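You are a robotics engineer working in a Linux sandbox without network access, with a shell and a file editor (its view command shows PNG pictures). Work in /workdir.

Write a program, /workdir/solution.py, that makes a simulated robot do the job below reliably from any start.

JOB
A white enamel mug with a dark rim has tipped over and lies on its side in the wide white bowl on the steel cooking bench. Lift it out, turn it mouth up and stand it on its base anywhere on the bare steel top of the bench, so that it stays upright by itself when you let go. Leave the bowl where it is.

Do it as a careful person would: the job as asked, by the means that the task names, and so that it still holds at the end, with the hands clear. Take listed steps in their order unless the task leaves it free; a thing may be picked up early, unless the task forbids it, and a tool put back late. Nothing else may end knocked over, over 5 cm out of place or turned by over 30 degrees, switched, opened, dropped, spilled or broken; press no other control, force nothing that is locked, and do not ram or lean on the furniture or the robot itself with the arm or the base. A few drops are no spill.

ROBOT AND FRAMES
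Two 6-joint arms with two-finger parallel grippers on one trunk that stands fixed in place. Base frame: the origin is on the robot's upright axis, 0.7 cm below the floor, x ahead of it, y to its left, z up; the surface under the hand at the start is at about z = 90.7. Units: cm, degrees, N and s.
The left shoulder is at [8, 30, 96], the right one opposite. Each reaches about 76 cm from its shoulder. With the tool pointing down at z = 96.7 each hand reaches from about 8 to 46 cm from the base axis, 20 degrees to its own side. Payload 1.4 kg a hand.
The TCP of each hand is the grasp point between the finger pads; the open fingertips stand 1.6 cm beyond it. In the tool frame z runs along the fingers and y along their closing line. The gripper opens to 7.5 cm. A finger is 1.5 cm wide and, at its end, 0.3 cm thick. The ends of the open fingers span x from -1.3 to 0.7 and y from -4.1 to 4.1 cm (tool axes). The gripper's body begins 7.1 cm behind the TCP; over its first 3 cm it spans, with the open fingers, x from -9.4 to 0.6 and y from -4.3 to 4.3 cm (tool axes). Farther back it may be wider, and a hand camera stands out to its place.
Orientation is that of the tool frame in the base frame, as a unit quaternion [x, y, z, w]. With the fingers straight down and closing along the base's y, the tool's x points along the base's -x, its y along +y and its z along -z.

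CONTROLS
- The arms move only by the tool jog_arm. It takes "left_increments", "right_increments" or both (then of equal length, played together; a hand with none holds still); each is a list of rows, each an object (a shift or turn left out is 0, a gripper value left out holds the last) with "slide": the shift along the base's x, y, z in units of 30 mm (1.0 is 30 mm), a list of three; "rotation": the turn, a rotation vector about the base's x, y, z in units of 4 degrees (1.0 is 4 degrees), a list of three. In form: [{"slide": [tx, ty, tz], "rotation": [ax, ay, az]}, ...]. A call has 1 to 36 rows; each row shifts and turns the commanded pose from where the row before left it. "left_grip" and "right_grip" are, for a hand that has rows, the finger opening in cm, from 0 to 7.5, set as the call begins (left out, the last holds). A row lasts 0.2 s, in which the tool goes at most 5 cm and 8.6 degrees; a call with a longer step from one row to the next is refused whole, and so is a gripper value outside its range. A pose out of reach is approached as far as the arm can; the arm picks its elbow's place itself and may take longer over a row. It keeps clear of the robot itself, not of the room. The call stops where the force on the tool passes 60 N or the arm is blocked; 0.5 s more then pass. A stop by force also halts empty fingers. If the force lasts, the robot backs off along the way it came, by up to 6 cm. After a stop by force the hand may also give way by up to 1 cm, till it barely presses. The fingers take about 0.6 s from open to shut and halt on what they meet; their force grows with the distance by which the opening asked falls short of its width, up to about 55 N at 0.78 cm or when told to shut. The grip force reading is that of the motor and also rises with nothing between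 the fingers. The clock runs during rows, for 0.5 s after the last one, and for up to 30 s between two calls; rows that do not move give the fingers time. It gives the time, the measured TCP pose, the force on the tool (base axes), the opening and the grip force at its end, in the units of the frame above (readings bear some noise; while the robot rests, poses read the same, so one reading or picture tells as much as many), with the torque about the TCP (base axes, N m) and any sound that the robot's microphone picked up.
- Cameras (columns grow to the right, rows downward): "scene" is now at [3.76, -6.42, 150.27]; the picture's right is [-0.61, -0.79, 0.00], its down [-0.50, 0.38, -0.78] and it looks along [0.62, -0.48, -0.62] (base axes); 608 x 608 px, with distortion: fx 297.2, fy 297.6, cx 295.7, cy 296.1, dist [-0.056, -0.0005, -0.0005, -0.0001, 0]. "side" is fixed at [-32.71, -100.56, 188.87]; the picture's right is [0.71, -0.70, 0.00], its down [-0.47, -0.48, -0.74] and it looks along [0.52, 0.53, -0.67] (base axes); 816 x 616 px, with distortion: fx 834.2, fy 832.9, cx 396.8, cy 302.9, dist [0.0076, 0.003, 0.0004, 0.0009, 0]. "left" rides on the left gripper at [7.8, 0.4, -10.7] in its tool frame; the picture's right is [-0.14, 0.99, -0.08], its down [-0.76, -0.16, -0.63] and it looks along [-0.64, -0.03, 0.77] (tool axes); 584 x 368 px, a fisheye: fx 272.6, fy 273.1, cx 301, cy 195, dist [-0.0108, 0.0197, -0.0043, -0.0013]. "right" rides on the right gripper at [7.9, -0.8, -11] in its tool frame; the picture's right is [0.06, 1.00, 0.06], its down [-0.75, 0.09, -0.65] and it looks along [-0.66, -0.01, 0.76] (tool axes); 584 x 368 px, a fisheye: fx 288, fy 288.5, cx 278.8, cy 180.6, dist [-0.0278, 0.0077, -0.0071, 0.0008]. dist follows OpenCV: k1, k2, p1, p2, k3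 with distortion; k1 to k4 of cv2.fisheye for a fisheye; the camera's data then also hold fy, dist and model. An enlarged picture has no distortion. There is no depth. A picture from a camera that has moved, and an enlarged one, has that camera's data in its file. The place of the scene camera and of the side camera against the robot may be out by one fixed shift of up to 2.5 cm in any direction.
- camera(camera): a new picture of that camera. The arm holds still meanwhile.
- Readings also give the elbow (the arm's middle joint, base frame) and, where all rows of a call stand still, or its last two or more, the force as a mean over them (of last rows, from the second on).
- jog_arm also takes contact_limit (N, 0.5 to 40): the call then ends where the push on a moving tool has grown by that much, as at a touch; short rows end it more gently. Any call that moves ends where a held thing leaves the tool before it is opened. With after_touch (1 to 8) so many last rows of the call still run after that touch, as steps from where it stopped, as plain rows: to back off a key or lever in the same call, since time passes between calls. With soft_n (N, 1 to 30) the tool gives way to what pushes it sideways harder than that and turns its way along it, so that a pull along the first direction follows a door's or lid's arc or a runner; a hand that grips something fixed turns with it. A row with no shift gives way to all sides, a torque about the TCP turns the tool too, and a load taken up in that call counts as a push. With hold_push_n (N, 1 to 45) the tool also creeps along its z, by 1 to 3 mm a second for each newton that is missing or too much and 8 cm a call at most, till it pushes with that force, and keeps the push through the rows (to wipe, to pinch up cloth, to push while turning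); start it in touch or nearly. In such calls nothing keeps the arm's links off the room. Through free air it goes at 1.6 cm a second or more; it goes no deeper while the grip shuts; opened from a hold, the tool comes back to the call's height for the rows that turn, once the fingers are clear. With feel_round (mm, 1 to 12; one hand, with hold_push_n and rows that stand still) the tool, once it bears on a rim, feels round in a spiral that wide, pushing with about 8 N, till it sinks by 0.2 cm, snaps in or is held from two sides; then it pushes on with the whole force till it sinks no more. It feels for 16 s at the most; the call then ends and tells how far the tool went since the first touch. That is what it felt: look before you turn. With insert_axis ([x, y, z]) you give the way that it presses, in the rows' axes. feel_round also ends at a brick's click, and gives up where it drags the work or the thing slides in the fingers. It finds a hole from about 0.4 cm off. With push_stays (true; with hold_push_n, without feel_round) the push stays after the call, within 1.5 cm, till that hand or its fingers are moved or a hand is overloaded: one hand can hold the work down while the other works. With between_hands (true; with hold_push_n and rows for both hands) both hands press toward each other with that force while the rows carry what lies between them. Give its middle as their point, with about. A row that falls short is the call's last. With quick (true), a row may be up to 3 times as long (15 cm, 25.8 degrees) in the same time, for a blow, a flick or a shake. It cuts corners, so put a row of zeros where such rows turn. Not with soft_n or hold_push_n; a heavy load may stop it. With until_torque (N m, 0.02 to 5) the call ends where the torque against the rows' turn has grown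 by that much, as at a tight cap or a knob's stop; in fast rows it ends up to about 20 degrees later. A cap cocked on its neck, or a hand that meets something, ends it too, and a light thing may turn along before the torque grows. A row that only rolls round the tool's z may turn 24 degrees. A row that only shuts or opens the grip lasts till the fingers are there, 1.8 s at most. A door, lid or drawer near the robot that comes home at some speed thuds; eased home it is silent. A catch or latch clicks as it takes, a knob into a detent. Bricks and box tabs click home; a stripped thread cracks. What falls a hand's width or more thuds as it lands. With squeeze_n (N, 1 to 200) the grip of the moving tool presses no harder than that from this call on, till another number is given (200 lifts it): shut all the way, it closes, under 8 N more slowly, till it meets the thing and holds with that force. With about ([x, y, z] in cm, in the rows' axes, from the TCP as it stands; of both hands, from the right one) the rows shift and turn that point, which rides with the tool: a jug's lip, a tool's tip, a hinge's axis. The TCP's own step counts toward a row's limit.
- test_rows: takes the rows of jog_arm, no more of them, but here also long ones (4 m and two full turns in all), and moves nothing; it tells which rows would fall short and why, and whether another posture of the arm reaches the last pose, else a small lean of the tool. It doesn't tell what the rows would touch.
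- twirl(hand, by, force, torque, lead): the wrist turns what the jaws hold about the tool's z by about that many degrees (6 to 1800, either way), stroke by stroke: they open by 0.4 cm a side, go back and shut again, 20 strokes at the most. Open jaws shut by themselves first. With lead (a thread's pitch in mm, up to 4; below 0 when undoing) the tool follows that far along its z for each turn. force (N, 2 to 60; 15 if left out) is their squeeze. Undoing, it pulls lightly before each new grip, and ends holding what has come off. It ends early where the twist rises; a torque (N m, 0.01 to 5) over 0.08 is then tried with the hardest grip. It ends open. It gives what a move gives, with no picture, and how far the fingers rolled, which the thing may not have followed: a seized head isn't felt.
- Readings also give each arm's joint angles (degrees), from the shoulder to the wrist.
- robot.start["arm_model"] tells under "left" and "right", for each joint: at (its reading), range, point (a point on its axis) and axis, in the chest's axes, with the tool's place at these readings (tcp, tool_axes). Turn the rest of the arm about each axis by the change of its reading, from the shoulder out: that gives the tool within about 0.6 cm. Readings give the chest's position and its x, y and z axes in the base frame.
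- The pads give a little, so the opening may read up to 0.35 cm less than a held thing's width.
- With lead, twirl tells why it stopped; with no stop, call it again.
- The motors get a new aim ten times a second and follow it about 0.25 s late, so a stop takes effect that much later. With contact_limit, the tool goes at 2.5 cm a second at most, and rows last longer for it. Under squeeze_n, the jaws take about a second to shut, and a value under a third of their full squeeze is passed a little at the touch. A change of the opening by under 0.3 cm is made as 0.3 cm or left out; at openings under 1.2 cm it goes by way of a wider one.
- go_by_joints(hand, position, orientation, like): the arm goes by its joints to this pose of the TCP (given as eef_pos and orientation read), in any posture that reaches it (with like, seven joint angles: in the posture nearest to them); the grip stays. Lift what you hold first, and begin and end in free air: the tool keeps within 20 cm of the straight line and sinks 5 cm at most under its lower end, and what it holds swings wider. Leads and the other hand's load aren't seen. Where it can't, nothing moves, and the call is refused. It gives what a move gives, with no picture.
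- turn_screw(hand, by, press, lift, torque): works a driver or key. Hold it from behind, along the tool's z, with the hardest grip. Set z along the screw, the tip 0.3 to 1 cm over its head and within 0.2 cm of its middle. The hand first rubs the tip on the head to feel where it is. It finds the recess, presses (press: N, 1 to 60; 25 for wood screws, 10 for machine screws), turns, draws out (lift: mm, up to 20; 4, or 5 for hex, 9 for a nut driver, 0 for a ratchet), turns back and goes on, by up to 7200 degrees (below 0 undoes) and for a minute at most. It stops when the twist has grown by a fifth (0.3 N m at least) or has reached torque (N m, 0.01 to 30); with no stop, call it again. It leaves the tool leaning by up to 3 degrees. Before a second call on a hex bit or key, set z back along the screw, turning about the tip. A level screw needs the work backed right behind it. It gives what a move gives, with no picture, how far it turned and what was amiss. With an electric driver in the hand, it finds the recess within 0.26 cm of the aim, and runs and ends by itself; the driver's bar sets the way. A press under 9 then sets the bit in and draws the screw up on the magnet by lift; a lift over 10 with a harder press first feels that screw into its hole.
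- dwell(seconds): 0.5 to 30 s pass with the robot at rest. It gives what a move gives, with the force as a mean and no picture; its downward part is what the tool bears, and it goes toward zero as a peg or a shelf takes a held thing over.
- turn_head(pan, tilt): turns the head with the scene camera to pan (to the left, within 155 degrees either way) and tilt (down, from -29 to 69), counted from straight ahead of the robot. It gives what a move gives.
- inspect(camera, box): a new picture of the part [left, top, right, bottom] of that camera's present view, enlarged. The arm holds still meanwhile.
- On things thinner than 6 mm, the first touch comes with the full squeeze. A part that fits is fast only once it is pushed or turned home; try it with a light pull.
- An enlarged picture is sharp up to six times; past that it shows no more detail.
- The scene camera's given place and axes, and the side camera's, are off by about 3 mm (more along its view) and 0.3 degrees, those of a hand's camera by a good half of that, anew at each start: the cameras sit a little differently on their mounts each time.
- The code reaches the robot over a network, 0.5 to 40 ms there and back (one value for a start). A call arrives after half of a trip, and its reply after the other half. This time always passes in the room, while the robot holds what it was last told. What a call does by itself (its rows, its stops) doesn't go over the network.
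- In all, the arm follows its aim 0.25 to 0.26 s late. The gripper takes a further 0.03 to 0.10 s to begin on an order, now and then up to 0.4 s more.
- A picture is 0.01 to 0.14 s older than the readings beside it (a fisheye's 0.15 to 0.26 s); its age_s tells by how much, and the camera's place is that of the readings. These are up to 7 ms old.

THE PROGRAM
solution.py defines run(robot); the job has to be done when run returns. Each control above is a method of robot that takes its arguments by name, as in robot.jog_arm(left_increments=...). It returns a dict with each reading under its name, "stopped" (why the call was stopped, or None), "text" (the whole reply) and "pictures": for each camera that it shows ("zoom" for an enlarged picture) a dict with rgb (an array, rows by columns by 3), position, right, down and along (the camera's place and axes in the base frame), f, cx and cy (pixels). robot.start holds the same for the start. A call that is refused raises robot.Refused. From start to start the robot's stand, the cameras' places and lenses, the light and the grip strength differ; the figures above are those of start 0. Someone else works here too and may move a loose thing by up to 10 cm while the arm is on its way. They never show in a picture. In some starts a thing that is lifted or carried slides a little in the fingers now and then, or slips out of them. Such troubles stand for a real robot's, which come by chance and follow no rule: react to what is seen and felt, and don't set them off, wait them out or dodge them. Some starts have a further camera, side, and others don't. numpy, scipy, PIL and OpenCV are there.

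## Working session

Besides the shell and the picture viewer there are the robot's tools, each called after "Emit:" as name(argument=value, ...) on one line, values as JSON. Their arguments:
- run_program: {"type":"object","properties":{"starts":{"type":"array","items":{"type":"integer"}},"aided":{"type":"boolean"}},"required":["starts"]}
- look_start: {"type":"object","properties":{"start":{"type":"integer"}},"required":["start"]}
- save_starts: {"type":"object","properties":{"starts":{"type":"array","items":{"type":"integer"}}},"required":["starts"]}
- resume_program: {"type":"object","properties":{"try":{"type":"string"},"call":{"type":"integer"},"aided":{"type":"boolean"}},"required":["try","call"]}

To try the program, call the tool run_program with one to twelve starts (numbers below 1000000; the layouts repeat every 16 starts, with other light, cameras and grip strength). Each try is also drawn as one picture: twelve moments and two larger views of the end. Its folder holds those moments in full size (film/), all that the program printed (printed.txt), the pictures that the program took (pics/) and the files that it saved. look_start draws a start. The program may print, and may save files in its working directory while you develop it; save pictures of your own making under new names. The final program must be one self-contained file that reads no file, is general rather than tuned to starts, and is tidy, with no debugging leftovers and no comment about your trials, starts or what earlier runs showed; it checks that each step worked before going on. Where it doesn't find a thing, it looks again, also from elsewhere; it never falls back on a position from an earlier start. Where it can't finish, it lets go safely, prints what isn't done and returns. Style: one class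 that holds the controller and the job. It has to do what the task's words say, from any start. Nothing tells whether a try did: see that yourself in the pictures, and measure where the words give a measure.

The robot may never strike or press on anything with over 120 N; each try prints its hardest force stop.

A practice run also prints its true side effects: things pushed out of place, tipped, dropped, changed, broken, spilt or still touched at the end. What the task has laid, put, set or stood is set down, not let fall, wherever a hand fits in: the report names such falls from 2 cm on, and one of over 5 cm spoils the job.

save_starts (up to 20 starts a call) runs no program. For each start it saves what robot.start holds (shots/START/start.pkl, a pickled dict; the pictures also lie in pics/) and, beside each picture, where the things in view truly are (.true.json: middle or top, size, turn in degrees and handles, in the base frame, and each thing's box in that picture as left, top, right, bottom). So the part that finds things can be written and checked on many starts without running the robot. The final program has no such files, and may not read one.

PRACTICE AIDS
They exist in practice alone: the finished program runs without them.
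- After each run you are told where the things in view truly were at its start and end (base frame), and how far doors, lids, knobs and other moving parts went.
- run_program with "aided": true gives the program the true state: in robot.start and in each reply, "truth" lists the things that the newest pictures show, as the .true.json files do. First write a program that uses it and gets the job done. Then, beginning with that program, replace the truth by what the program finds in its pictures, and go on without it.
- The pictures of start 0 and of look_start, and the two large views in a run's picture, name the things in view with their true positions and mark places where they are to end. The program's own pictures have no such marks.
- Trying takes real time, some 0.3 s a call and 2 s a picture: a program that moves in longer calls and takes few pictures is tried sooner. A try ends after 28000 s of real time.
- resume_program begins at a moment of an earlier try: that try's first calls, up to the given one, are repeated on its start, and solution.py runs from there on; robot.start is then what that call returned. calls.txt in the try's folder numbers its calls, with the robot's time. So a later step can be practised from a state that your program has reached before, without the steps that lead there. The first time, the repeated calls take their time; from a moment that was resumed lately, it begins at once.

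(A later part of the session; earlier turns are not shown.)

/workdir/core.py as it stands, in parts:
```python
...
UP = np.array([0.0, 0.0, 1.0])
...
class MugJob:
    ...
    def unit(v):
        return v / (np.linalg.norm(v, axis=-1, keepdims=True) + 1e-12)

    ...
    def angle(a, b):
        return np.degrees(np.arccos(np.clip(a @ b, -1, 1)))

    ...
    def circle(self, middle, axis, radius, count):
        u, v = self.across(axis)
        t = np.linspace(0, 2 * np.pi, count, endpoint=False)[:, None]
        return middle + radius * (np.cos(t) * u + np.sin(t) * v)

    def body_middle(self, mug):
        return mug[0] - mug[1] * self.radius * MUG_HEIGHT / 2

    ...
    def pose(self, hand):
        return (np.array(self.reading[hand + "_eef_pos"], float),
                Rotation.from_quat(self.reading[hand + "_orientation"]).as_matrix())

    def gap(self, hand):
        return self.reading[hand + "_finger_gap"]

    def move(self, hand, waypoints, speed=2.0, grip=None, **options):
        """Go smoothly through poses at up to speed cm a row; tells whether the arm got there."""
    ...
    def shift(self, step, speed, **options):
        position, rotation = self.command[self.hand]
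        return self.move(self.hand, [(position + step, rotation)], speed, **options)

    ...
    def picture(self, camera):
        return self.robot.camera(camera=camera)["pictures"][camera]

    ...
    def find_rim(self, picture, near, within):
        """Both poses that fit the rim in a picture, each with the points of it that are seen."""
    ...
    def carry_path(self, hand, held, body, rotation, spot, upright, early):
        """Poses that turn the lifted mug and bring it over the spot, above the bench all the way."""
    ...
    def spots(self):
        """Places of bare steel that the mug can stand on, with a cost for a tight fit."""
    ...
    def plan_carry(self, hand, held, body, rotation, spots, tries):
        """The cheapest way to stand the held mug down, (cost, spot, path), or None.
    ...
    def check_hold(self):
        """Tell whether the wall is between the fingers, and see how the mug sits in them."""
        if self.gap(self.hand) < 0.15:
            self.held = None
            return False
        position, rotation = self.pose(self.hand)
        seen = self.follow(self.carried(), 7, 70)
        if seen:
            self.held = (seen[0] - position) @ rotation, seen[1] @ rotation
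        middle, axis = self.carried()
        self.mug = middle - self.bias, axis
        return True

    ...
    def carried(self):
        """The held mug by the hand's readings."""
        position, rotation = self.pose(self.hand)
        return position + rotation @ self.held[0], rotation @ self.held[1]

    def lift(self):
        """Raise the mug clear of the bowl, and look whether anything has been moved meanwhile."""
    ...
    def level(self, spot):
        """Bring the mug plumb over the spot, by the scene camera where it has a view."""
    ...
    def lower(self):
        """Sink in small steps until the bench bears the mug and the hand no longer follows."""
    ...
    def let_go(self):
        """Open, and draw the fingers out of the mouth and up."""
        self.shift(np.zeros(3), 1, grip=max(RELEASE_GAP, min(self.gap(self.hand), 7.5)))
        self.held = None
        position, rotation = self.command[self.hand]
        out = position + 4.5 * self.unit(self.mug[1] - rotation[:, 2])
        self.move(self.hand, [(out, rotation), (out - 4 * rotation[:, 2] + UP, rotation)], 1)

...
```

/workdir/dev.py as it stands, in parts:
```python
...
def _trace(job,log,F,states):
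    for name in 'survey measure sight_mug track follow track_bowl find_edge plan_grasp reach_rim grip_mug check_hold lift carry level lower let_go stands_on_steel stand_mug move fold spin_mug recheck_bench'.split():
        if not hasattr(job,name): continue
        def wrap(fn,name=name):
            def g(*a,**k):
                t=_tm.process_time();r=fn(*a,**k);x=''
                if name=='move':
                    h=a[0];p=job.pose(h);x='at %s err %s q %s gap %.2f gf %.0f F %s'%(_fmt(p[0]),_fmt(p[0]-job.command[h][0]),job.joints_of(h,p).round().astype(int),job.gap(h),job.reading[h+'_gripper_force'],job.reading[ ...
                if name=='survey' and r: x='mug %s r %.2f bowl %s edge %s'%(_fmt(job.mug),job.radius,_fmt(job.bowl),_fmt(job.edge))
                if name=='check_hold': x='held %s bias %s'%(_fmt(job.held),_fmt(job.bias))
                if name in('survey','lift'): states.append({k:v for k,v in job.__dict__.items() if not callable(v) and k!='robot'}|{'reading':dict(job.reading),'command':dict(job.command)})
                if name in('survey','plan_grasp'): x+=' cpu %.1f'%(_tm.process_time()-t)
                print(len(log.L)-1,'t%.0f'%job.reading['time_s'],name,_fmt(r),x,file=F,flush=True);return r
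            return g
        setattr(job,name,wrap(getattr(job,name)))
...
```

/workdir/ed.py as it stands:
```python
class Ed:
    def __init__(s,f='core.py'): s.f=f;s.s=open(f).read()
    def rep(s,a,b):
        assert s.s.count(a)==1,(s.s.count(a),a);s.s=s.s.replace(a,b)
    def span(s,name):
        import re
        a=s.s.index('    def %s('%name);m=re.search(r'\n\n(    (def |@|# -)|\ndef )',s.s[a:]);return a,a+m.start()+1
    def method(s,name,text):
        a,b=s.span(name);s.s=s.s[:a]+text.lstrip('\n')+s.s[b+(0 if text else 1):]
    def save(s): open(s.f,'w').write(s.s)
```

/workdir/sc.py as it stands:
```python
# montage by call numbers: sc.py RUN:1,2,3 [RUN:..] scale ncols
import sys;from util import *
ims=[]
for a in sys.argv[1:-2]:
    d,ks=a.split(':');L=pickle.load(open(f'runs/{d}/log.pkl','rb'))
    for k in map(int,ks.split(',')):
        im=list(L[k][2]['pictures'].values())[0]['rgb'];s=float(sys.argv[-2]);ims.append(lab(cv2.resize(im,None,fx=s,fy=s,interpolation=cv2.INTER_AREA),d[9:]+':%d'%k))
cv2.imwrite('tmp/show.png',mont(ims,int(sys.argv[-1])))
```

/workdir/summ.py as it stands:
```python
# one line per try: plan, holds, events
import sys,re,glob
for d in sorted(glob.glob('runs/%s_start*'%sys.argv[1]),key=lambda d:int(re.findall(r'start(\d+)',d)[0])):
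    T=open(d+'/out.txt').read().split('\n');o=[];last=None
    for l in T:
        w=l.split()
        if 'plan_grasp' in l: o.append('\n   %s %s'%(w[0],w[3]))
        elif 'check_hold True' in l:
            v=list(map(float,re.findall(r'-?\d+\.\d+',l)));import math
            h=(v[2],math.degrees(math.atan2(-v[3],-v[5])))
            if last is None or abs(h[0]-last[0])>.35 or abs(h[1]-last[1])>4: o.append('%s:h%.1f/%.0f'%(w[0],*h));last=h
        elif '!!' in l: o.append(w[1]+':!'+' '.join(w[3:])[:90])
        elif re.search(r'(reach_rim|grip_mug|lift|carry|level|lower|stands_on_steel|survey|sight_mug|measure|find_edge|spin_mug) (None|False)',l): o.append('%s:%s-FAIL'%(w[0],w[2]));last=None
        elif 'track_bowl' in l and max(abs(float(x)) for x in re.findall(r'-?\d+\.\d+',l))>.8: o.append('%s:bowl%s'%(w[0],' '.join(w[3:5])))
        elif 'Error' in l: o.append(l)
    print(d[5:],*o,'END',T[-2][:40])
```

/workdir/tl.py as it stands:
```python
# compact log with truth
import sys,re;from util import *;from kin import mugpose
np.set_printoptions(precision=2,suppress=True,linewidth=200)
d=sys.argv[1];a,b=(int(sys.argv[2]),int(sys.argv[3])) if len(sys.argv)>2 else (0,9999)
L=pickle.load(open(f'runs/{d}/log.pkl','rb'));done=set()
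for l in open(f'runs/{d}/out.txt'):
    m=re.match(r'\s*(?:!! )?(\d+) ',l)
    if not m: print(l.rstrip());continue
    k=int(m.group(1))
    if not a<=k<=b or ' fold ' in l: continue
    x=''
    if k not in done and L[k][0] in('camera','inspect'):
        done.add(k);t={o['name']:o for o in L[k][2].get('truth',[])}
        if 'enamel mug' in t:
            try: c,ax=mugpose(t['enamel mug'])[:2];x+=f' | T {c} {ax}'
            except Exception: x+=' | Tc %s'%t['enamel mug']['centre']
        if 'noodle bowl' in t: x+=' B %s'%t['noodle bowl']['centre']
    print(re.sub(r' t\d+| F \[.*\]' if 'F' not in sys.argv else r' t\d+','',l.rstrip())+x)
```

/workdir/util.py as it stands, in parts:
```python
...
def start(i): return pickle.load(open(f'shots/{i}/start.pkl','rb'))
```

```bash
cd /workdir && python3 - <<'E'
from ed import Ed
e=Ed()
e.method('track','''
    def view_angle(self, picture, mug):
        return self.angle(mug[1], self.unit(picture["position"] - mug[0]))

    def arcs_seen(self, picture, mug, seen):
        """Whether the points seen include the rim's near arc, and its far arc."""
        (middle, axis), line = mug, mug[0] - picture["position"]
        beyond = (seen - middle) @ self.unit(line - axis * (line @ axis))
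        return np.sum(beyond < -2) >= 2, np.sum(beyond > 2) >= 2

    def track(self, picture, expected, within, turned, least=15):
        """The mug, if the picture looks into its mouth and shows it close to the expected pose."""
        found = [mug for mug, seen in self.find_rim(picture, expected[0], within)
                 if len(seen) >= least and self.angle(mug[1], expected[1]) < turned
                 and np.linalg.norm(mug[0] - expected[0]) < within
                 and self.view_angle(picture, mug) < (85 if self.arcs_seen(picture, mug, seen)[0] else 62)]
        return max(found, key=lambda mug: mug[1] @ expected[1], default=None)
''')
e.rep('''self.angle(mug[1], self.unit(picture["position"] - mug[0])) < 70''','self.view_angle(picture, mug) < 70')
e.rep('''                (middle, axis), seen = max(pair, key=lambda sight: len(sight[1]))
                line = middle - self.scene["position"]
                far_side = (seen - middle) @ self.unit(line - axis * (line @ axis)) > 2
                return middle, axis if far_side.sum() >= 2 else -axis
''','''                mug, seen = max(pair, key=lambda sight: len(sight[1]))
                return mug if self.arcs_seen(self.scene, mug, seen)[1] else (mug[0], -mug[1])
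''')
e.method('carry','''
    def held_firmly(self):
        """Whether the rim still lies well behind the fingertips."""
        rim = self.circle(*self.held, self.radius, 72)
        return rim[np.argmin(np.hypot(rim[:, 0] + 0.3, rim[:, 1])), 2] < 0.9

    def carry(self):
        """Turn the mug mouth up on the way to a free spot; gives the spot."""
        for _ in range(3):
            plan = self.plan_carry(self.hand, self.held, self.body_middle(self.mug), self.command[self.hand][1],
                                   self.spots(), 400)
            if plan is None:
                break
            _, spot, path = plan
            arrived = self.move(self.hand, path, 1.8)
            if not self.check_hold():
                break
            if arrived:
                return spot
        return None
''')
e.rep('''    def let_go(self):''','''    def set_down(self, spot):
        """Level the mug and lower it; once more if it turns in the fingers on the way down."""
        for _ in range(2):
            if not self.level(spot):
                return False
            axis = self.held[1]
            if not self.lower():
                return False
            if self.angle(axis, self.held[1]) < 14:
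                break
        return True

    def put_back(self, place):
        """Lower the mug where it came from, so that it can be gripped anew."""
        body, rotation = self.body_middle(self.mug), self.command[self.hand][1]
        self.move(self.hand, self.carry_path(self.hand, self.held, body, rotation, place, rotation, 1), 1.0)
        if self.check_hold():
            self.lower()

    def let_go(self):''')
e.method('stand_mug','''
    def stand_mug(self, may_regrip):
        """Take the gripped mug to the steel, or else put it back; tells whether it got there."""
        origin = self.body_middle(self.mug)
        ready = self.lift() and (self.held_firmly() or not may_regrip)
        spot = self.carry() if ready else None
        if spot is not None and self.set_down(spot):
            return True
        if self.held and self.check_hold():
            self.put_back(origin)
        return False
''')
e.rep("placed = gripped and self.stand_mug()","placed = gripped and self.stand_mug(may_regrip=attempt < 3)")
e.save()
E
cat > hook1.py <<'E'


def _hook(job):
    import zlib
    rs=np.random.default_rng(zlib.crc32(job.robot.start['pictures']['scene']['rgb'].tobytes())+SEED)
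    stage=rs.choice(STAGES);st={'on':None,'done':False}
    for nm in('lift','carry'):
        def wrap(fn,nm=nm):
            def g(*a,**k):
                st['on']=nm;r=fn(*a,**k);st['on']=None;return r
            return g
        setattr(job,nm,wrap(getattr(job,nm)))
    jog=job.robot.jog_arm
    def j2(**k):
        if st['on']==stage and not st['done']:
            st['done']=True;h=job.hand;rows=k[h+'_increments'];n=int(len(rows)*rs.uniform(*FR[stage]));n=min(n,len(rows)-3)
            print('   !! 0 INJECT',stage,n,len(rows),file=job.robot.F)
            jog(**{h+'_increments':rows[:n]});jog(**{h+'_increments':rows[n:n+2],h+'_grip':3.5});return jog(**{h+'_increments':rows[n+2:]+[{}]*3,h+'_grip':0})
        return jog(**k)
    job.robot.jog_arm=j2
    if stage=='firm':
        def hf():
            r=st['done'];st['done']=True;return r
        job.held_firmly=hf
FR={'lift':(.3,.9),'carry':(.15,.95)}
E
sed -i "s/stand_mug move fold/stand_mug put_back held_firmly move fold/" dev.py; sed -i "s/|find_edge|spin_mug)/|find_edge|spin_mug|put_back)/" summ.py
(cat core.py dev.py hook1.py; echo "SEED=0;STAGES=['lift','lift','carry','carry','firm']") > solution.py; OMP_NUM_THREADS=1 python3 v2.py | grep start7
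```

```text
008_start7 z [1.3 1.6 2.1 2.4 2.4] [-0.   0.5  0.4  0.5  0.5] ang [42. 41. 14. 13. 13.] [8. 2. 6. 6. 6.]
```

Emit:
run_program(starts=[0,1,2,3,4,5,6,7,8,9,10,11], aided=true)

```text
start 0: the program ran to its end; ended at 135 s after 123 calls; force stops 0; side effects: none; picture: runs/013_start0/film.png
truly, at the start (base frame, cm): enamel mug middle [52.7, -41.7, 96.6], turned 21.0 degrees; cooking bench top top [56.6, -61.6, 90.7], turned -139.0 degrees; dish cloth middle [42.3, -75.8, 90.8], its own corners [[44.0, -53.7, 90.8], [21.1, -73.4, 90.9], [40.6, -96.8, 90.8], [63.4, -77.0, 90.8]], 100% lying open; cooking bench drawer middle [46.3, -49.9, 76.8], slid to 0.0 (shut 0.0, open 49.5); noodle bowl middle [51.3, -41.9, 95.0], turned -64.0 degrees; moringa sprig middle [48.0, 68.1, 94.0], turned -48.0 degrees; moringa sprig middle [46.4, 71.7, 94.5], turned -48.0 degrees; arm of the folding stand middle [37.1, 72.2, 82.1], turned to 108.6 degrees (shut 0.0, open 130.0); grey folding stand middle [32.2, 71.3, 77.7], turned -80.0 degrees; kettle switch middle [20.8, -97.7, 94.5], turned to 0.0 degrees (shut 0.0, open 14.0)
truly, at the end (base frame, cm): enamel mug middle [33.3, -52.2, 94.6], turned 16.0 degrees; cooking bench top top [56.6, -61.6, 90.7], turned -139.0 degrees; noodle bowl middle [51.3, -42.3, 95.0], turned -63.0 degrees
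truly, parts that move: cooking bench drawer slides from 0 (shut) to 495 (open) mm: 0 at the start, 0 to 0 on the way, 0 at the end; arm of the folding stand turns from 0 (shut) to 130 (open) degrees: 108.6 at the start, 108.6 to 108.6 on the way, 108.6 at the end; kettle switch turns from 0 (shut) to 14 (open) degrees: 0 at the start, 0 to 0 on the way, 0 at the end; right hot plate heat dial turns from 210 (shut) to 0 (open) degrees: 210 at the start, 210 to 210 on the way, 210 at the end; left hot plate heat dial turns from 210 (shut) to 0 (open) degrees: 210 at the start, 210 to 210 on the way, 210 at the end
The mug stands upright on the bare steel.

start 1: the program ran to its end; ended at 172 s after 175 calls; force stops 0; side effects: none; picture: runs/013_start1/film.png
truly, at the start (base frame, cm): enamel mug middle [64.7, 18.4, 95.6], turned 110.0 degrees; cooking bench top top [83.4, 10.2, 90.0], turned -89.0 degrees; noodle bowl middle [65.0, 17.0, 94.3], turned 20.0 degrees; right hot plate heat dial middle [70.5, 36.5, 94.4], turned to 210.0 degrees (shut 210.0, open 0.0); cooking bench drawer middle [67.8, 10.0, 76.1], slid to 0.0 (shut 0.0, open 49.5); left hot plate heat dial middle [70.2, 59.5, 94.4], turned to 210.0 degrees (shut 210.0, open 0.0)
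truly, at the end (base frame, cm): enamel mug middle [59.8, 37.2, 93.9], turned -135.0 degrees; cooking bench top top [83.4, 10.2, 90.0], turned -89.0 degrees; noodle bowl middle [64.2, 17.1, 94.3], turned 19.0 degrees
truly, parts that move: right hot plate heat dial turns from 210 (shut) to 0 (open) degrees: 210 at the start, 210 to 210 on the way, 210 at the end; cooking bench drawer slides from 0 (shut) to 495 (open) mm: 0 at the start, 0 to 0 on the way, 0 at the end; left hot plate heat dial turns from 210 (shut) to 0 (open) degrees: 210 at the start, 210 to 210 on the way, 210 at the end
The mug stands upright on the bare steel.

start 2: the program ran to its end; ended at 149 s after 138 calls; force stops 0; side effects: none; picture: runs/013_start2/film.png
truly, at the start (base frame, cm): enamel mug middle [61.6, 8.8, 95.9], turned 107.0 degrees; cooking bench top top [80.5, -1.3, 90.4], turned -92.0 degrees; right hot plate heat dial middle [68.7, 25.6, 94.8], turned to 210.0 degrees (shut 210.0, open 0.0); noodle bowl middle [61.7, 7.4, 94.7], turned 15.0 degrees; left hot plate heat dial middle [69.4, 48.5, 94.8], turned to 210.0 degrees (shut 210.0, open 0.0); cooking bench drawer middle [64.8, -0.8, 76.5], slid to 0.0 (shut 0.0, open 49.5); dish cloth middle [81.1, -21.4, 90.5], its own corners [[66.1, -5.1, 90.5], [64.9, -35.3, 90.6], [95.2, -37.1, 90.5], [96.3, -6.8, 90.5]], 100% lying open; hot plate middle [83.1, 36.6, 94.7], turned -92.0 degrees
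truly, at the end (base frame, cm): enamel mug middle [56.9, -15.8, 94.1], turned 177.0 degrees; cooking bench top top [80.5, -1.3, 90.4], turned -92.0 degrees; noodle bowl middle [61.3, 6.7, 94.7], turned 10.0 degrees
truly, parts that move: right hot plate heat dial turns from 210 (shut) to 0 (open) degrees: 210 at the start, 210 to 210 on the way, 210 at the end; left hot plate heat dial turns from 210 (shut) to 0 (open) degrees: 210 at the start, 210 to 210 on the way, 210 at the end; cooking bench drawer slides from 0 (shut) to 495 (open) mm: 0 at the start, 0 to 0 on the way, 0 at the end; kettle switch turns from 0 (shut) to 14 (open) degrees: 0 at the start, 0 to 0 on the way, 0 at the end; kettle lid turns from 0 (shut) to 82 (open) degrees: -0 at the start, -0 to -0 on the way, -0 at the end
The mug stands upright on the bare steel.

start 3: the program ran to its end; ended at 180 s after 178 calls; force stops 0; side effects: noodle bowl was pushed out of place; noodle bowl was to be left alone; picture: runs/013_start3/film.png
truly, at the start (base frame, cm): enamel mug middle [71.6, 9.1, 96.8], turned 74.0 degrees; cooking bench top top [88.6, -1.7, 90.7], turned -96.0 degrees; noodle bowl middle [70.9, 7.7, 94.9], turned -5.0 degrees; right hot plate heat dial middle [78.7, 25.9, 95.0], turned to 210.0 degrees (shut 210.0, open 0.0)
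truly, at the end (base frame, cm): enamel mug middle [67.2, 27.6, 94.7], turned -140.0 degrees; cooking bench top top [88.6, -1.7, 90.7], turned -96.0 degrees; noodle bowl middle [65.8, 8.1, 94.9], turned 1.0 degrees
truly, parts that move: right hot plate heat dial turns from 210 (shut) to 0 (open) degrees: 210 at the start, 210 to 210 on the way, 210 at the end; cooking bench drawer slides from 0 (shut) to 495 (open) mm: 0 at the start, 0 to 0 on the way, 0 at the end; left hot plate heat dial turns from 210 (shut) to 0 (open) degrees: 210 at the start, 210 to 210 on the way, 210 at the end
The mug stands upright on the bare steel.

start 4: the program ran to its end; ended at 135 s after 121 calls; force stops 0; side effects: none; picture: runs/013_start4/film.png
truly, at the start (base frame, cm): enamel mug middle [62.5, 18.0, 95.2], turned 94.0 degrees; cooking bench top top [81.4, 11.9, 89.1], turned -83.0 degrees; noodle bowl middle [62.3, 16.5, 93.4], turned 7.0 degrees; right hot plate heat dial middle [65.8, 36.7, 93.5], turned to 210.0 degrees (shut 210.0, open 0.0); cooking bench drawer middle [65.9, 10.0, 75.2], slid to 0.0 (shut 0.0, open 49.5); left hot plate heat dial middle [63.1, 59.5, 93.5], turned to 210.0 degrees (shut 210.0, open 0.0); hot plate middle [78.5, 49.8, 93.4], turned -83.0 degrees
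truly, at the end (base frame, cm): enamel mug middle [55.3, 42.6, 93.1], turned 121.0 degrees; cooking bench top top [81.4, 11.9, 89.1], turned -83.0 degrees; noodle bowl middle [62.7, 16.6, 93.4], turned 7.0 degrees
truly, parts that move: right hot plate heat dial turns from 210 (shut) to 0 (open) degrees: 210 at the start, 210 to 210 on the way, 210 at the end; cooking bench drawer slides from 0 (shut) to 495 (open) mm: 0 at the start, 0 to 0 on the way, 0 at the end; left hot plate heat dial turns from 210 (shut) to 0 (open) degrees: 210 at the start, 210 to 210 on the way, 210 at the end
The mug stands upright on the bare steel.

start 5: the program ran to its end; ended at 144 s after 130 calls; force stops 0; side effects: none; picture: runs/013_start5/film.png
truly, at the start (base frame, cm): enamel mug middle [35.8, 56.4, 97.1], turned 158.0 degrees; cooking bench top top [53.6, 64.4, 90.8], turned -40.0 degrees; right hot plate heat dial middle [25.3, 71.9, 95.2], turned to 210.0 degrees (shut 210.0, open 0.0); noodle bowl middle [37.3, 55.6, 95.1], turned 66.0 degrees; left hot plate heat dial middle [7.7, 86.8, 95.2], turned to 210.0 degrees (shut 210.0, open 0.0); cooking bench drawer middle [43.5, 52.5, 76.9], slid to 0.0 (shut 0.0, open 49.5); hot plate middle [25.6, 90.1, 95.1], turned -40.0 degrees; saucepan middle [9.0, 99.5, 104.2], turned 170.0 degrees
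truly, at the end (base frame, cm): enamel mug middle [50.5, 36.5, 94.9], turned -139.0 degrees; cooking bench top top [53.6, 64.4, 90.8], turned -40.0 degrees
truly, parts that move: right hot plate heat dial turns from 210 (shut) to 0 (open) degrees: 210 at the start, 210 to 210 on the way, 210 at the end; left hot plate heat dial turns from 210 (shut) to 0 (open) degrees: 210 at the start, 210 to 210 on the way, 210 at the end; cooking bench drawer slides from 0 (shut) to 495 (open) mm: 0 at the start, 0 to 0 on the way, 0 at the end; kettle switch turns from 0 (shut) to 14 (open) degrees: 0 at the start, 0 to 0 on the way, 0 at the end
The mug stands upright on the bare steel.

start 6: the program ran to its end; ended at 142 s after 134 calls; force stops 0; side effects: none; picture: runs/013_start6/film.png
truly, at the start (base frame, cm): enamel mug middle [62.2, 10.0, 96.6], turned 102.0 degrees; cooking bench top top [79.8, 0.4, 90.7], turned -96.0 degrees; right hot plate heat dial middle [69.9, 28.0, 95.0], turned to 210.0 degrees (shut 210.0, open 0.0); noodle bowl middle [62.2, 8.5, 94.9], turned 0.0 degrees; left hot plate heat dial middle [72.2, 50.9, 95.0], turned to 210.0 degrees (shut 210.0, open 0.0); cooking bench drawer middle [64.2, 1.9, 76.7], slid to 0.0 (shut 0.0, open 49.5); dish cloth middle [79.0, -19.7, 90.8], its own corners [[65.2, -2.5, 90.8], [61.8, -32.4, 90.9], [92.0, -36.3, 90.8], [95.2, -6.2, 90.8]], 100% lying open; kettle switch middle [78.2, -50.5, 94.5], turned to 0.0 degrees (shut 0.0, open 14.0)
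truly, at the end (base frame, cm): enamel mug middle [59.6, 30.3, 94.7], turned 179.0 degrees; cooking bench top top [79.8, 0.4, 90.7], turned -96.0 degrees; noodle bowl middle [64.2, 8.3, 94.9], turned 7.0 degrees
truly, parts that move: right hot plate heat dial turns from 210 (shut) to 0 (open) degrees: 210 at the start, 210 to 210 on the way, 210 at the end; left hot plate heat dial turns from 210 (shut) to 0 (open) degrees: 210 at the start, 210 to 210 on the way, 210 at the end; cooking bench drawer slides from 0 (shut) to 495 (open) mm: 0 at the start, 0 to 0 on the way, 0 at the end; kettle switch turns from 0 (shut) to 14 (open) degrees: 0 at the start, 0 to 0 on the way, 0 at the end
The mug stands upright on the bare steel.

start 7: the program ran to its end; ended at 148 s after 127 calls; force stops 0; side effects: none; picture: runs/013_start7/film.png
truly, at the start (base frame, cm): enamel mug middle [71.3, 11.6, 96.3], turned 88.0 degrees; cooking bench top top [89.0, 2.7, 90.8], turned -91.0 degrees; right hot plate heat dial middle [76.7, 29.3, 95.2], turned to 210.0 degrees (shut 210.0, open 0.0); noodle bowl middle [70.9, 10.2, 95.1], turned -5.0 degrees; left hot plate heat dial middle [76.9, 52.3, 95.2], turned to 210.0 degrees (shut 210.0, open 0.0)
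truly, at the end (base frame, cm): enamel mug middle [66.0, 34.6, 94.6], turned -169.0 degrees; cooking bench top top [89.0, 2.7, 90.8], turned -91.0 degrees; noodle bowl middle [70.1, 10.6, 95.1], turned -1.0 degrees
truly, parts that move: right hot plate heat dial turns from 210 (shut) to 0 (open) degrees: 210 at the start, 210 to 210 on the way, 210 at the end; left hot plate heat dial turns from 210 (shut) to 0 (open) degrees: 210 at the start, 210 to 210 on the way, 210 at the end; cooking bench drawer slides from 0 (shut) to 495 (open) mm: 0 at the start, 0 to 0 on the way, 0 at the end
The mug stands upright on the bare steel.

start 8: the program ran to its end; ended at 174 s after 170 calls; force stops 0; side effects: none; picture: runs/013_start8/film.png
truly, at the start (base frame, cm): enamel mug middle [62.5, 14.4, 96.4], turned 61.0 degrees; cooking bench top top [80.4, 6.4, 90.6], turned -87.0 degrees; right hot plate heat dial middle [66.5, 32.2, 94.9], turned to 210.0 degrees (shut 210.0, open 0.0); noodle bowl middle [61.6, 13.3, 94.9], turned -13.0 degrees; left hot plate heat dial middle [65.3, 55.1, 94.9], turned to 210.0 degrees (shut 210.0, open 0.0); cooking bench drawer middle [64.8, 5.5, 76.7], slid to 0.0 (shut 0.0, open 49.5); hot plate middle [80.0, 44.4, 94.9], turned -87.0 degrees
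truly, at the end (base frame, cm): enamel mug middle [53.0, 47.3, 94.4], turned -47.0 degrees; cooking bench top top [80.4, 6.4, 90.6], turned -87.0 degrees; noodle bowl middle [62.5, 13.7, 94.9], turned -12.0 degrees
truly, parts that move: right hot plate heat dial turns from 210 (shut) to 0 (open) degrees: 210 at the start, 210 to 210 on the way, 210 at the end; left hot plate heat dial turns from 210 (shut) to 0 (open) degrees: 210 at the start, 210 to 210 on the way, 210 at the end; cooking bench drawer slides from 0 (shut) to 495 (open) mm: 0 at the start, 0 to 0 on the way, 0 at the end
The mug stands upright on the bare steel.

start 9: the program ran to its end; ended at 164 s after 163 calls; force stops 0; side effects: none; picture: runs/013_start9/film.png
truly, at the start (base frame, cm): enamel mug middle [50.6, -40.8, 96.9], turned 35.0 degrees; cooking bench top top [56.5, -59.4, 90.4], turned -137.0 degrees; dish cloth middle [42.7, -74.0, 90.5], its own corners [[43.7, -51.9, 90.5], [21.4, -72.3, 90.6], [41.6, -95.1, 90.5], [63.8, -74.6, 90.5]], 100% lying open; noodle bowl middle [49.2, -41.8, 94.6], turned -45.0 degrees; cooking bench drawer middle [45.8, -48.0, 76.4], slid to 0.0 (shut 0.0, open 49.5); moringa sprig middle [44.0, 70.0, 93.7], turned -46.0 degrees; kettle switch middle [21.9, -96.6, 94.2], turned to 0.0 degrees (shut 0.0, open 14.0); moringa sprig middle [42.3, 73.5, 94.1], turned -46.0 degrees; arm of the folding stand middle [32.4, 73.7, 81.9], turned to 100.5 degrees (shut 0.0, open 130.0)
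truly, at the end (base frame, cm): enamel mug middle [31.4, -53.3, 94.6], turned -28.0 degrees; cooking bench top top [56.5, -59.4, 90.4], turned -137.0 degrees; noodle bowl middle [49.9, -41.5, 94.6], turned -47.0 degrees
truly, parts that move: cooking bench drawer slides from 0 (shut) to 495 (open) mm: 0 at the start, 0 to 0 on the way, 0 at the end; kettle switch turns from 0 (shut) to 14 (open) degrees: 0 at the start, 0 to 0 on the way, 0 at the end; arm of the folding stand turns from 0 (shut) to 130 (open) degrees: 100.5 at the start, 100.5 to 100.5 on the way, 100.5 at the end; right hot plate heat dial turns from 210 (shut) to 0 (open) degrees: 210 at the start, 210 to 210 on the way, 210 at the end; left hot plate heat dial turns from 210 (shut) to 0 (open) degrees: 210 at the start, 210 to 210 on the way, 210 at the end; kettle lid turns from 0 (shut) to 82 (open) degrees: -0 at the start, -0 to -0 on the way, -0 at the end
The mug stands upright on the bare steel.

start 10: the program ran to its end; ended at 149 s after 130 calls; force stops 0; side effects: none; picture: runs/013_start10/film.png
truly, at the start (base frame, cm): enamel mug middle [27.5, 61.0, 94.6], turned 139.0 degrees; cooking bench top top [45.8, 68.5, 89.1], turned -39.0 degrees; right hot plate heat dial middle [17.3, 75.6, 93.4], turned to 210.0 degrees (shut 210.0, open 0.0); noodle bowl middle [28.4, 59.8, 93.3], turned 51.0 degrees; left hot plate heat dial middle [-0.5, 90.1, 93.4], turned to 210.0 degrees (shut 210.0, open 0.0); hot plate middle [17.3, 93.8, 93.3], turned -39.0 degrees; cooking bench drawer middle [35.9, 56.4, 75.1], slid to 0.0 (shut 0.0, open 49.5); saucepan middle [0.6, 102.8, 102.5], turned 171.0 degrees; saucepan lid middle [8.8, 101.5, 109.1], turned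 171.0 degrees
truly, at the end (base frame, cm): enamel mug middle [4.1, 71.1, 92.9], turned -174.0 degrees; cooking bench top top [45.8, 68.5, 89.1], turned -39.0 degrees
truly, parts that move: right hot plate heat dial turns from 210 (shut) to 0 (open) degrees: 210 at the start, 210 to 210 on the way, 210 at the end; left hot plate heat dial turns from 210 (shut) to 0 (open) degrees: 210 at the start, 210 to 210 on the way, 210 at the end; cooking bench drawer slides from 0 (shut) to 495 (open) mm: 0 at the start, 0 to 0 on the way, 0 at the end
The mug stands upright on the bare steel.

start 11: the program ran to its end; ended at 150 s after 136 calls; force stops 0; side effects: none; picture: runs/013_start11/film.png
truly, at the start (base frame, cm): enamel mug middle [62.4, 18.1, 95.7], turned 83.0 degrees; cooking bench top top [80.6, 8.7, 89.1], turned -90.0 degrees; noodle bowl middle [62.2, 16.6, 93.4], turned 1.0 degrees; right hot plate heat dial middle [68.1, 35.2, 93.4], turned to 210.0 degrees (shut 210.0, open 0.0); cooking bench drawer middle [65.0, 8.7, 75.2], slid to 0.0 (shut 0.0, open 49.5); left hot plate heat dial middle [68.2, 58.2, 93.4], turned to 210.0 degrees (shut 210.0, open 0.0)
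truly, at the end (base frame, cm): enamel mug middle [56.9, 39.8, 93.4], turned -171.0 degrees; cooking bench top top [80.6, 8.7, 89.1], turned -90.0 degrees; noodle bowl middle [62.2, 16.1, 93.4], turned 2.0 degrees
truly, parts that move: right hot plate heat dial turns from 210 (shut) to 0 (open) degrees: 210 at the start, 210 to 210 on the way, 210 at the end; cooking bench drawer slides from 0 (shut) to 495 (open) mm: 0 at the start, 0 to 0 on the way, 0 at the end; left hot plate heat dial turns from 210 (shut) to 0 (open) degrees: 210 at the start, 210 to 210 on the way, 210 at the end
The mug stands upright on the bare steel.
```

```bash
cd /workdir && python3 summ.py 013 | sed 's/ END.*//; s/\[.A held[^]]*\]//' | cut -c1-220; grep -h "survey True" runs/013_start{1,3,8,9,10}/out.txt | cut -c1-90
```

```text
013_start0 
   22 (right,(15,-1,30,24,2.00)) 36:h-1.8/50 0:!lift 5 15 39:lift-FAIL 
   59 (right,(-30,-1,30,0,2.00)) 69:h-1.1/49 71:h-1.5/32
013_start1 
   22 (left,(-15,1,44,18,2.00)) 36:h-1.5/44 76:put_back-FAIL 
   96 (left,(0,1,44,18,2.00)) 112:h-1.5/41 129:h-1.4/37
013_start2 
   22 (left,(-15,1,44,42,2.00)) 34:h-1.4/53 36:h0.0/34 42:h0.5/34 0:!carry 12 36 46:carry-FAIL 
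   66 (right,(-110,-1,44,42,1.20)) 82:h-1.0/45 84:h-0.7/51 89:bowl[-1.00 -0.25
013_start3 
   22 (left,(0,1,44,6,2.00)) 36:h-1.8/45 81:put_back-FAIL 101:bowl[-4.00 0.50 
   101 (left,(-15,1,50,12,2.00)) 115:h-1.6/57 126:h-1.3/52
013_start4 
   22 (left,(-15,1,37,24,2.00)) 36:h-1.4/45 0:!lift 8 15 39:lift-FAIL 
   59 (left,(-155,-1,37,36,2.00)) 71:h-0.7/43 81:h-0.4/44
013_start5 
   22 (left,(-15,1,37,12,2.00)) 34:h-1.5/47 0:!carry 8 31 45:carry-FAIL 
   65 (left,(70,1,37,6,2.00)) 75:h-1.8/40 91:h-2.0/47
013_start6 
   22 (left,(-15,1,44,18,2.00)) 36:h-1.6/52 0:!lift 5 15 39:lift-FAIL 
   59 (left,(70,1,44,0,2.00)) 79:h-1.7/44 86:bowl[1.00 0.50 89:h-1.9/39
013_start7 
   22 (left,(-15,1,44,24,1.20)) 32:h-0.4/53 0:!carry 11 36 44:carry-FAIL 
   64 (left,(110,1,50,36,2.00)) 80:h-1.8/50 90:h-1.6/54 96:h-1.8/49
013_start8 
   22 (left,(15,-1,37,24,2.00)) 34:h-1.6/48 73:put_back-FAIL 
   93 (left,(15,-1,37,6,2.00)) 109:h-1.8/41 119:h-1.4/37 125:h-0.9/36
013_start9 
   22 (right,(0,-1,30,6,2.00)) 34:h-1.7/33 43:h-1.4/33 76:put_back-FAIL 
   96 (right,(0,-1,30,6,2.00)) 108:h-1.3/34
013_start10 
   22 (left,(0,-1,30,30,2.00)) 34:h-1.9/38 0:!lift 12 15 37:lift-FAIL 
   57 (left,(-130,-1,30,18,2.00)) 73:h-1.4/36 83:h-1.0/31
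013_start11 
   22 (left,(0,1,37,6,2.00)) 40:h-1.9/50 42:h0.6/26 0:!carry 26 36 50:!None ['heard: thud'] 52:carry-FAIL 
   72 (left,(130,1,37,12,2.00)) 82:h-2.0/36
22 t25 survey True mug ([62.07 16.93 97.25],[-0.89 -0.34 0.30]) r 4.10 bowl ([65.37 18.16 
96 t94 survey True mug ([61.19 16.51 97.95],[-0.85 -0.33 0.41]) r 4.10 bowl ([64.62 18.41 
175 t172 survey True mug ([60.96 39.41 98.11],[-0.00 -0.00 1.00]) r 4.10 bowl ([64.62 18.4
22 t25 survey True mug ([69.67 9.33 98.12],[-0.92 0.20 0.34]) r 4.38 bowl ([73.31 8.47 91.
101 t100 survey True mug ([64.92 8.97 98.25],[-0.94 0.03 0.33]) r 4.38 bowl ([68.81 8.97 9
178 t180 survey True mug ([70.42 29.66 98.90],[-0.00 -0.00 1.00]) r 4.38 bowl ([68.31 8.72
22 t25 survey True mug ([60.28 14.75 97.79],[-0.87 0.41 0.29]) r 4.14 bowl ([63.77 13.17 9
93 t95 survey True mug ([60.72 16.06 98.79],[-0.66 0.57 0.48]) r 4.14 bowl ([63.52 13.17 9
170 t173 survey True mug ([53.38 48.48 98.81],[-0.01 -0.01 1.00]) r 4.14 bowl ([64.02 13.4
22 t26 survey True mug ([47.80 -40.69 98.80],[-0.54 0.71 0.44]) r 4.60 bowl ([49.91 -43.82
96 t94 survey True mug ([47.87 -40.39 98.67],[-0.53 0.74 0.41]) r 4.60 bowl ([49.91 -43.57
163 t163 survey True mug ([30.48 -54.83 98.74],[-0.00 0.01 1.00]) r 4.60 bowl ([50.41 -43.
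22 t26 survey True mug ([26.16 59.19 96.14],[-0.61 -0.74 0.27]) r 4.09 bowl ([28.57 61.84 
57 t72 survey True mug ([28.37 62.65 98.21],[0.05 0.08 1.00]) r 4.09 bowl ([28.32 62.09 89
130 t148 survey True mug ([5.19 73.37 96.91],[-0.00 -0.01 1.00]) r 4.09 bowl ([28.07 62.09
```

```bash
cd /workdir && sed -i "s/|spin_mug|put_back)/|spin_mug)/" summ.py; python3 tl.py 013_start3 46 86 F | grep -v "track \|follow" | cut -c1-170 | awk 'NR<5 || NR>16'; python3 tl.py 013_start3 36 102 | grep -o "^[0-9]* .*| T.*" | sed 's/ .*|//' ; python3 sc.py 013_start3:49,81 0.7 2
```

```text
46 move True at [69.38 7.00 110.59] err [0.09 0.10 -3.02] q [-15  47  41  25  33  84] gap 0.78 gf 58 F [-6.1, 2.6, -4.3]
47 check_hold True held ([-0.34 -3.89 -1.90],[-0.69 -0.06 -0.72]) bias [-2.98 -0.62 -0.80]
48 move True at [69.49 7.17 110.31] err [0.20 0.27 -2.80] q [-15  47  43  24  33  84] gap 0.78 gf 58 F [16.1, -3.4, 4.0]
49 move True at [69.43 7.05 109.71] err [0.14 0.15 -2.90] q [-15  46  45  22  33  84] gap 0.78 gf 58 F [10.0, -2.6, 2.1]
62 move True at [69.14 7.12 103.57] err [-0.15 0.22 -2.54] q [-15  44  64   6  33  84] gap 0.78 gf 58 F [6.4, -0.7, 0.2]
63 move True at [69.10 7.10 103.16] err [-0.19 0.20 -2.45] q [-15  44  65   5  33  84] gap 0.78 gf 58 F [6.6, -0.6, -0.6]
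64 move True at [69.10 7.06 102.94] err [-0.19 0.16 -2.17] q [-15  43  66   4  33  84] gap 0.78 gf 58 F [10.2, -1.5, 1.0]
65 move True at [69.13 7.07 102.72] err [-0.16 0.17 -1.89] q [-15  44  67   3  33  84] gap 0.78 gf 58 F [5.1, -0.2, -0.2]
66 move True at [69.06 7.12 102.30] err [-0.23 0.22 -1.81] q [-15  43  68   2  33  84] gap 0.78 gf 58 F [3.4, -0.7, -1.4]
67 move True at [69.03 7.13 102.06] err [-0.26 0.23 -1.55] q [-15  43  69   1  33  84] gap 0.78 gf 58 F [6.7, -1.9, 1.1]
68 move True at [69.05 7.11 101.87] err [-0.24 0.21 -1.24] q [-15  43  69   0  33  84] gap 0.78 gf 58 F [2.4, -0.7, -0.1]
69 move True at [69.07 7.09 101.74] err [-0.22 0.19 -0.87] q [-15  43  70  -1  33  84] gap 0.78 gf 58 F [2.0, 0.5, 1.2]
70 move True at [69.01 7.13 101.29] err [-0.28 0.23 -0.82] q [-15  43  71  -2  33  84] gap 0.78 gf 58 F [1.0, -0.1, 0.8]
71 move True at [69.08 7.11 101.16] err [-0.21 0.21 -0.45] q [-15  44  71  -3  33  84] gap 0.78 gf 58 F [0.7, -0.5, 1.1]
72 move True at [69.20 7.08 100.97] err [-0.09 0.18 -0.14] q [-15  44  72  -5  33  84] gap 0.78 gf 58 F [2.1, 0.0, 0.8]
73 move True at [69.26 7.08 100.52] err [-0.03 0.18 -0.09] q [-15  44  72  -6  33  84] gap 0.78 gf 58 F [-3.2, 2.0, 0.3]
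74 move True at [69.21 7.18 100.17] err [-0.08 0.28 0.06] q [-15  44  73  -7  33  84] gap 0.78 gf 58 F [-4.4, 1.3, 1.5]
75 move True at [69.21 7.12 99.74] err [-0.08 0.22 0.13] q [-15  45  74  -8  33  84] gap 0.78 gf 58 F [-1.3, 0.5, 0.2]
76 move True at [69.27 7.17 99.28] err [-0.02 0.27 0.17] q [-15  45  74  -9  33  84] gap 0.78 gf 58 F [1.8, -0.3, 0.9]
77 move True at [69.26 7.10 99.15] err [-0.03 0.20 0.54] q [-15  45  75 -10  33  84] gap 0.78 gf 58 F [2.3, -0.7, 2.5]
78 move True at [69.33 7.09 99.06] err [0.04 0.19 0.95] q [-15  45  76 -12  33  84] gap 0.78 gf 58 F [1.4, 1.0, 2.6]
79 move True at [69.39 7.07 99.08] err [0.10 0.17 1.47] q [-15  45  76 -13  33  84] gap 0.78 gf 58 F [-2.9, 1.1, 3.3]
80 move True at [69.39 7.06 99.10] err [0.10 0.16 0.52] q [-15  45  76 -12  33  84] gap 0.78 gf 58 F [-5.4, 1.5, -0.3]
81 check_hold True held ([-0.35 -3.83 -1.92],[-0.69 -0.06 -0.72]) bias [-2.98 -0.62 -0.80]
81 lower True
81 put_back None
81 stand_mug False
82 move True at [69.44 7.08 99.22] err [0.15 0.18 0.64] q [-15  45  76 -13  33  84] gap 3.17 gf 0 F [-3.0, 0.0, -0.2]
83 move True at [63.34 11.58 101.81] err [0.31 -0.19 -0.36] q [-12  28  97 -15  36  85] gap 3.17 gf 0 F [7.1, -2.0, 0.5]
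83 let_go None
84 move True at [26.05 14.34 104.67] err [-0.06 0.05 0.25] q [-38 -75 167  -5   0  -1] gap 3.17 gf 0 F [0.7, -2.4, 3.8]
36 T [67.27  8.16 98.12] [-0.91  0.2   0.37] B [70.8, 7.7, 94.9]
38 T [ 67.26   8.12 106.26] [-0.93  0.03  0.36] B [70.6, 7.7, 94.9]
42 T [ 67.16   8.23 106.78] [-0.93  0.03  0.36] B [70.6, 7.7, 94.9]
43 T [ 67.16   8.23 106.78] [-0.93  0.03  0.36] B [70.6, 7.7, 94.9]
44 T [ 67.16   8.23 106.78] [-0.93  0.03  0.36] B [70.6, 7.7, 94.9]
45 T [ 67.16   8.23 106.78] [-0.93  0.03  0.36] B [70.6, 7.7, 94.9]
47 T [ 65.99   7.46 108.97] [-0.95 -0.01  0.33] B [70.6, 7.7, 94.9]
81 T [65.72  6.95 97.78] [-0.97 -0.01  0.24] B [69.3, 7.4, 94.9]
96 T [62.96  8.05 97.91] [-0.94  0.04  0.34] B [66.5, 8.1, 94.9]
100 T [62.96  8.05 97.91] [-0.94  0.04  0.34] B [66.5, 8.1, 94.9]
101 T [62.96  8.05 97.91] [-0.94  0.04  0.34] B [66.5, 8.1, 94.9]Traceback (most recent call last):
  File "/workdir/sc.py", line 7, in <module>
    im=list(L[k][2]['pictures'].values())[0]['rgb'];s=float(sys.argv[-2]);ims.append(lab(cv2.resize(im,None,fx=s,fy=s,interpolation=cv2.INTER_AREA),d[9:]+':%d'%k))
       ~~~~~~~~~~~~~~~~~~~~~~~~~~~~~~~~~~^^^
IndexError: list index out of range
```

View /workdir/tmp/show.png

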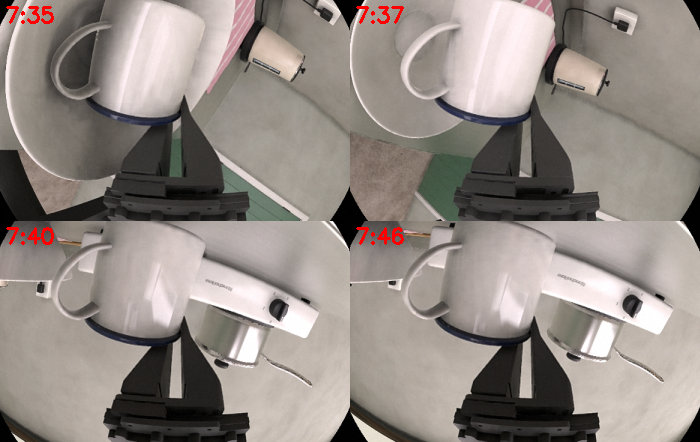

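```bash
cd /workdir && python3 - <<'E'
from ed import Ed
e=Ed()
e.method('put_back','''
    def put_back(self, origin):
        """Take the mug back to where the hand found it, so that it can be gripped anew."""
        body, place, rotation = self.body_middle(self.mug), origin - self.bias, self.command[self.hand][1]
        self.move(self.hand, self.carry_path(self.hand, self.held, body, rotation, place, rotation, 1), 1.0)
        for height in (4, 1.8, 0.4):
            if self.check_hold():
                self.shift(place + height * UP - self.body_middle(self.mug), 0.8)
''')
e.rep("origin = self.body_middle(self.mug)","origin = self.body_middle(self.carried())")
e.rep('''4.5 * self.unit(self.mug[1] - rotation[:, 2])
        self.move(self.hand, [(out, rotation), (out - 4 * rotation[:, 2] + UP, rotation)], 1)''','''4.3 * self.unit(self.mug[1] - rotation[:, 2]) + 0.7 * UP
        self.move(self.hand, [(out, rotation), (out - 4 * rotation[:, 2] + 2.5 * UP, rotation)], 1)''')
e.rep('''        if self.gap(self.hand) < 0.15:
            self.held = None
            return False
        position''','''        if self.held is None or self.gap(self.hand) < 0.15:
            self.held = None
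            return False
        position''')
e.rep("if self.held and self.check_hold():","if self.check_hold():")
e.save()
E
(cat core.py dev.py hook1.py; echo "SEED=1;STAGES=['carry','carry','carry','firm'];FR['carry']=(.36,.62)") > solution.py
```

```text
(no output)
```

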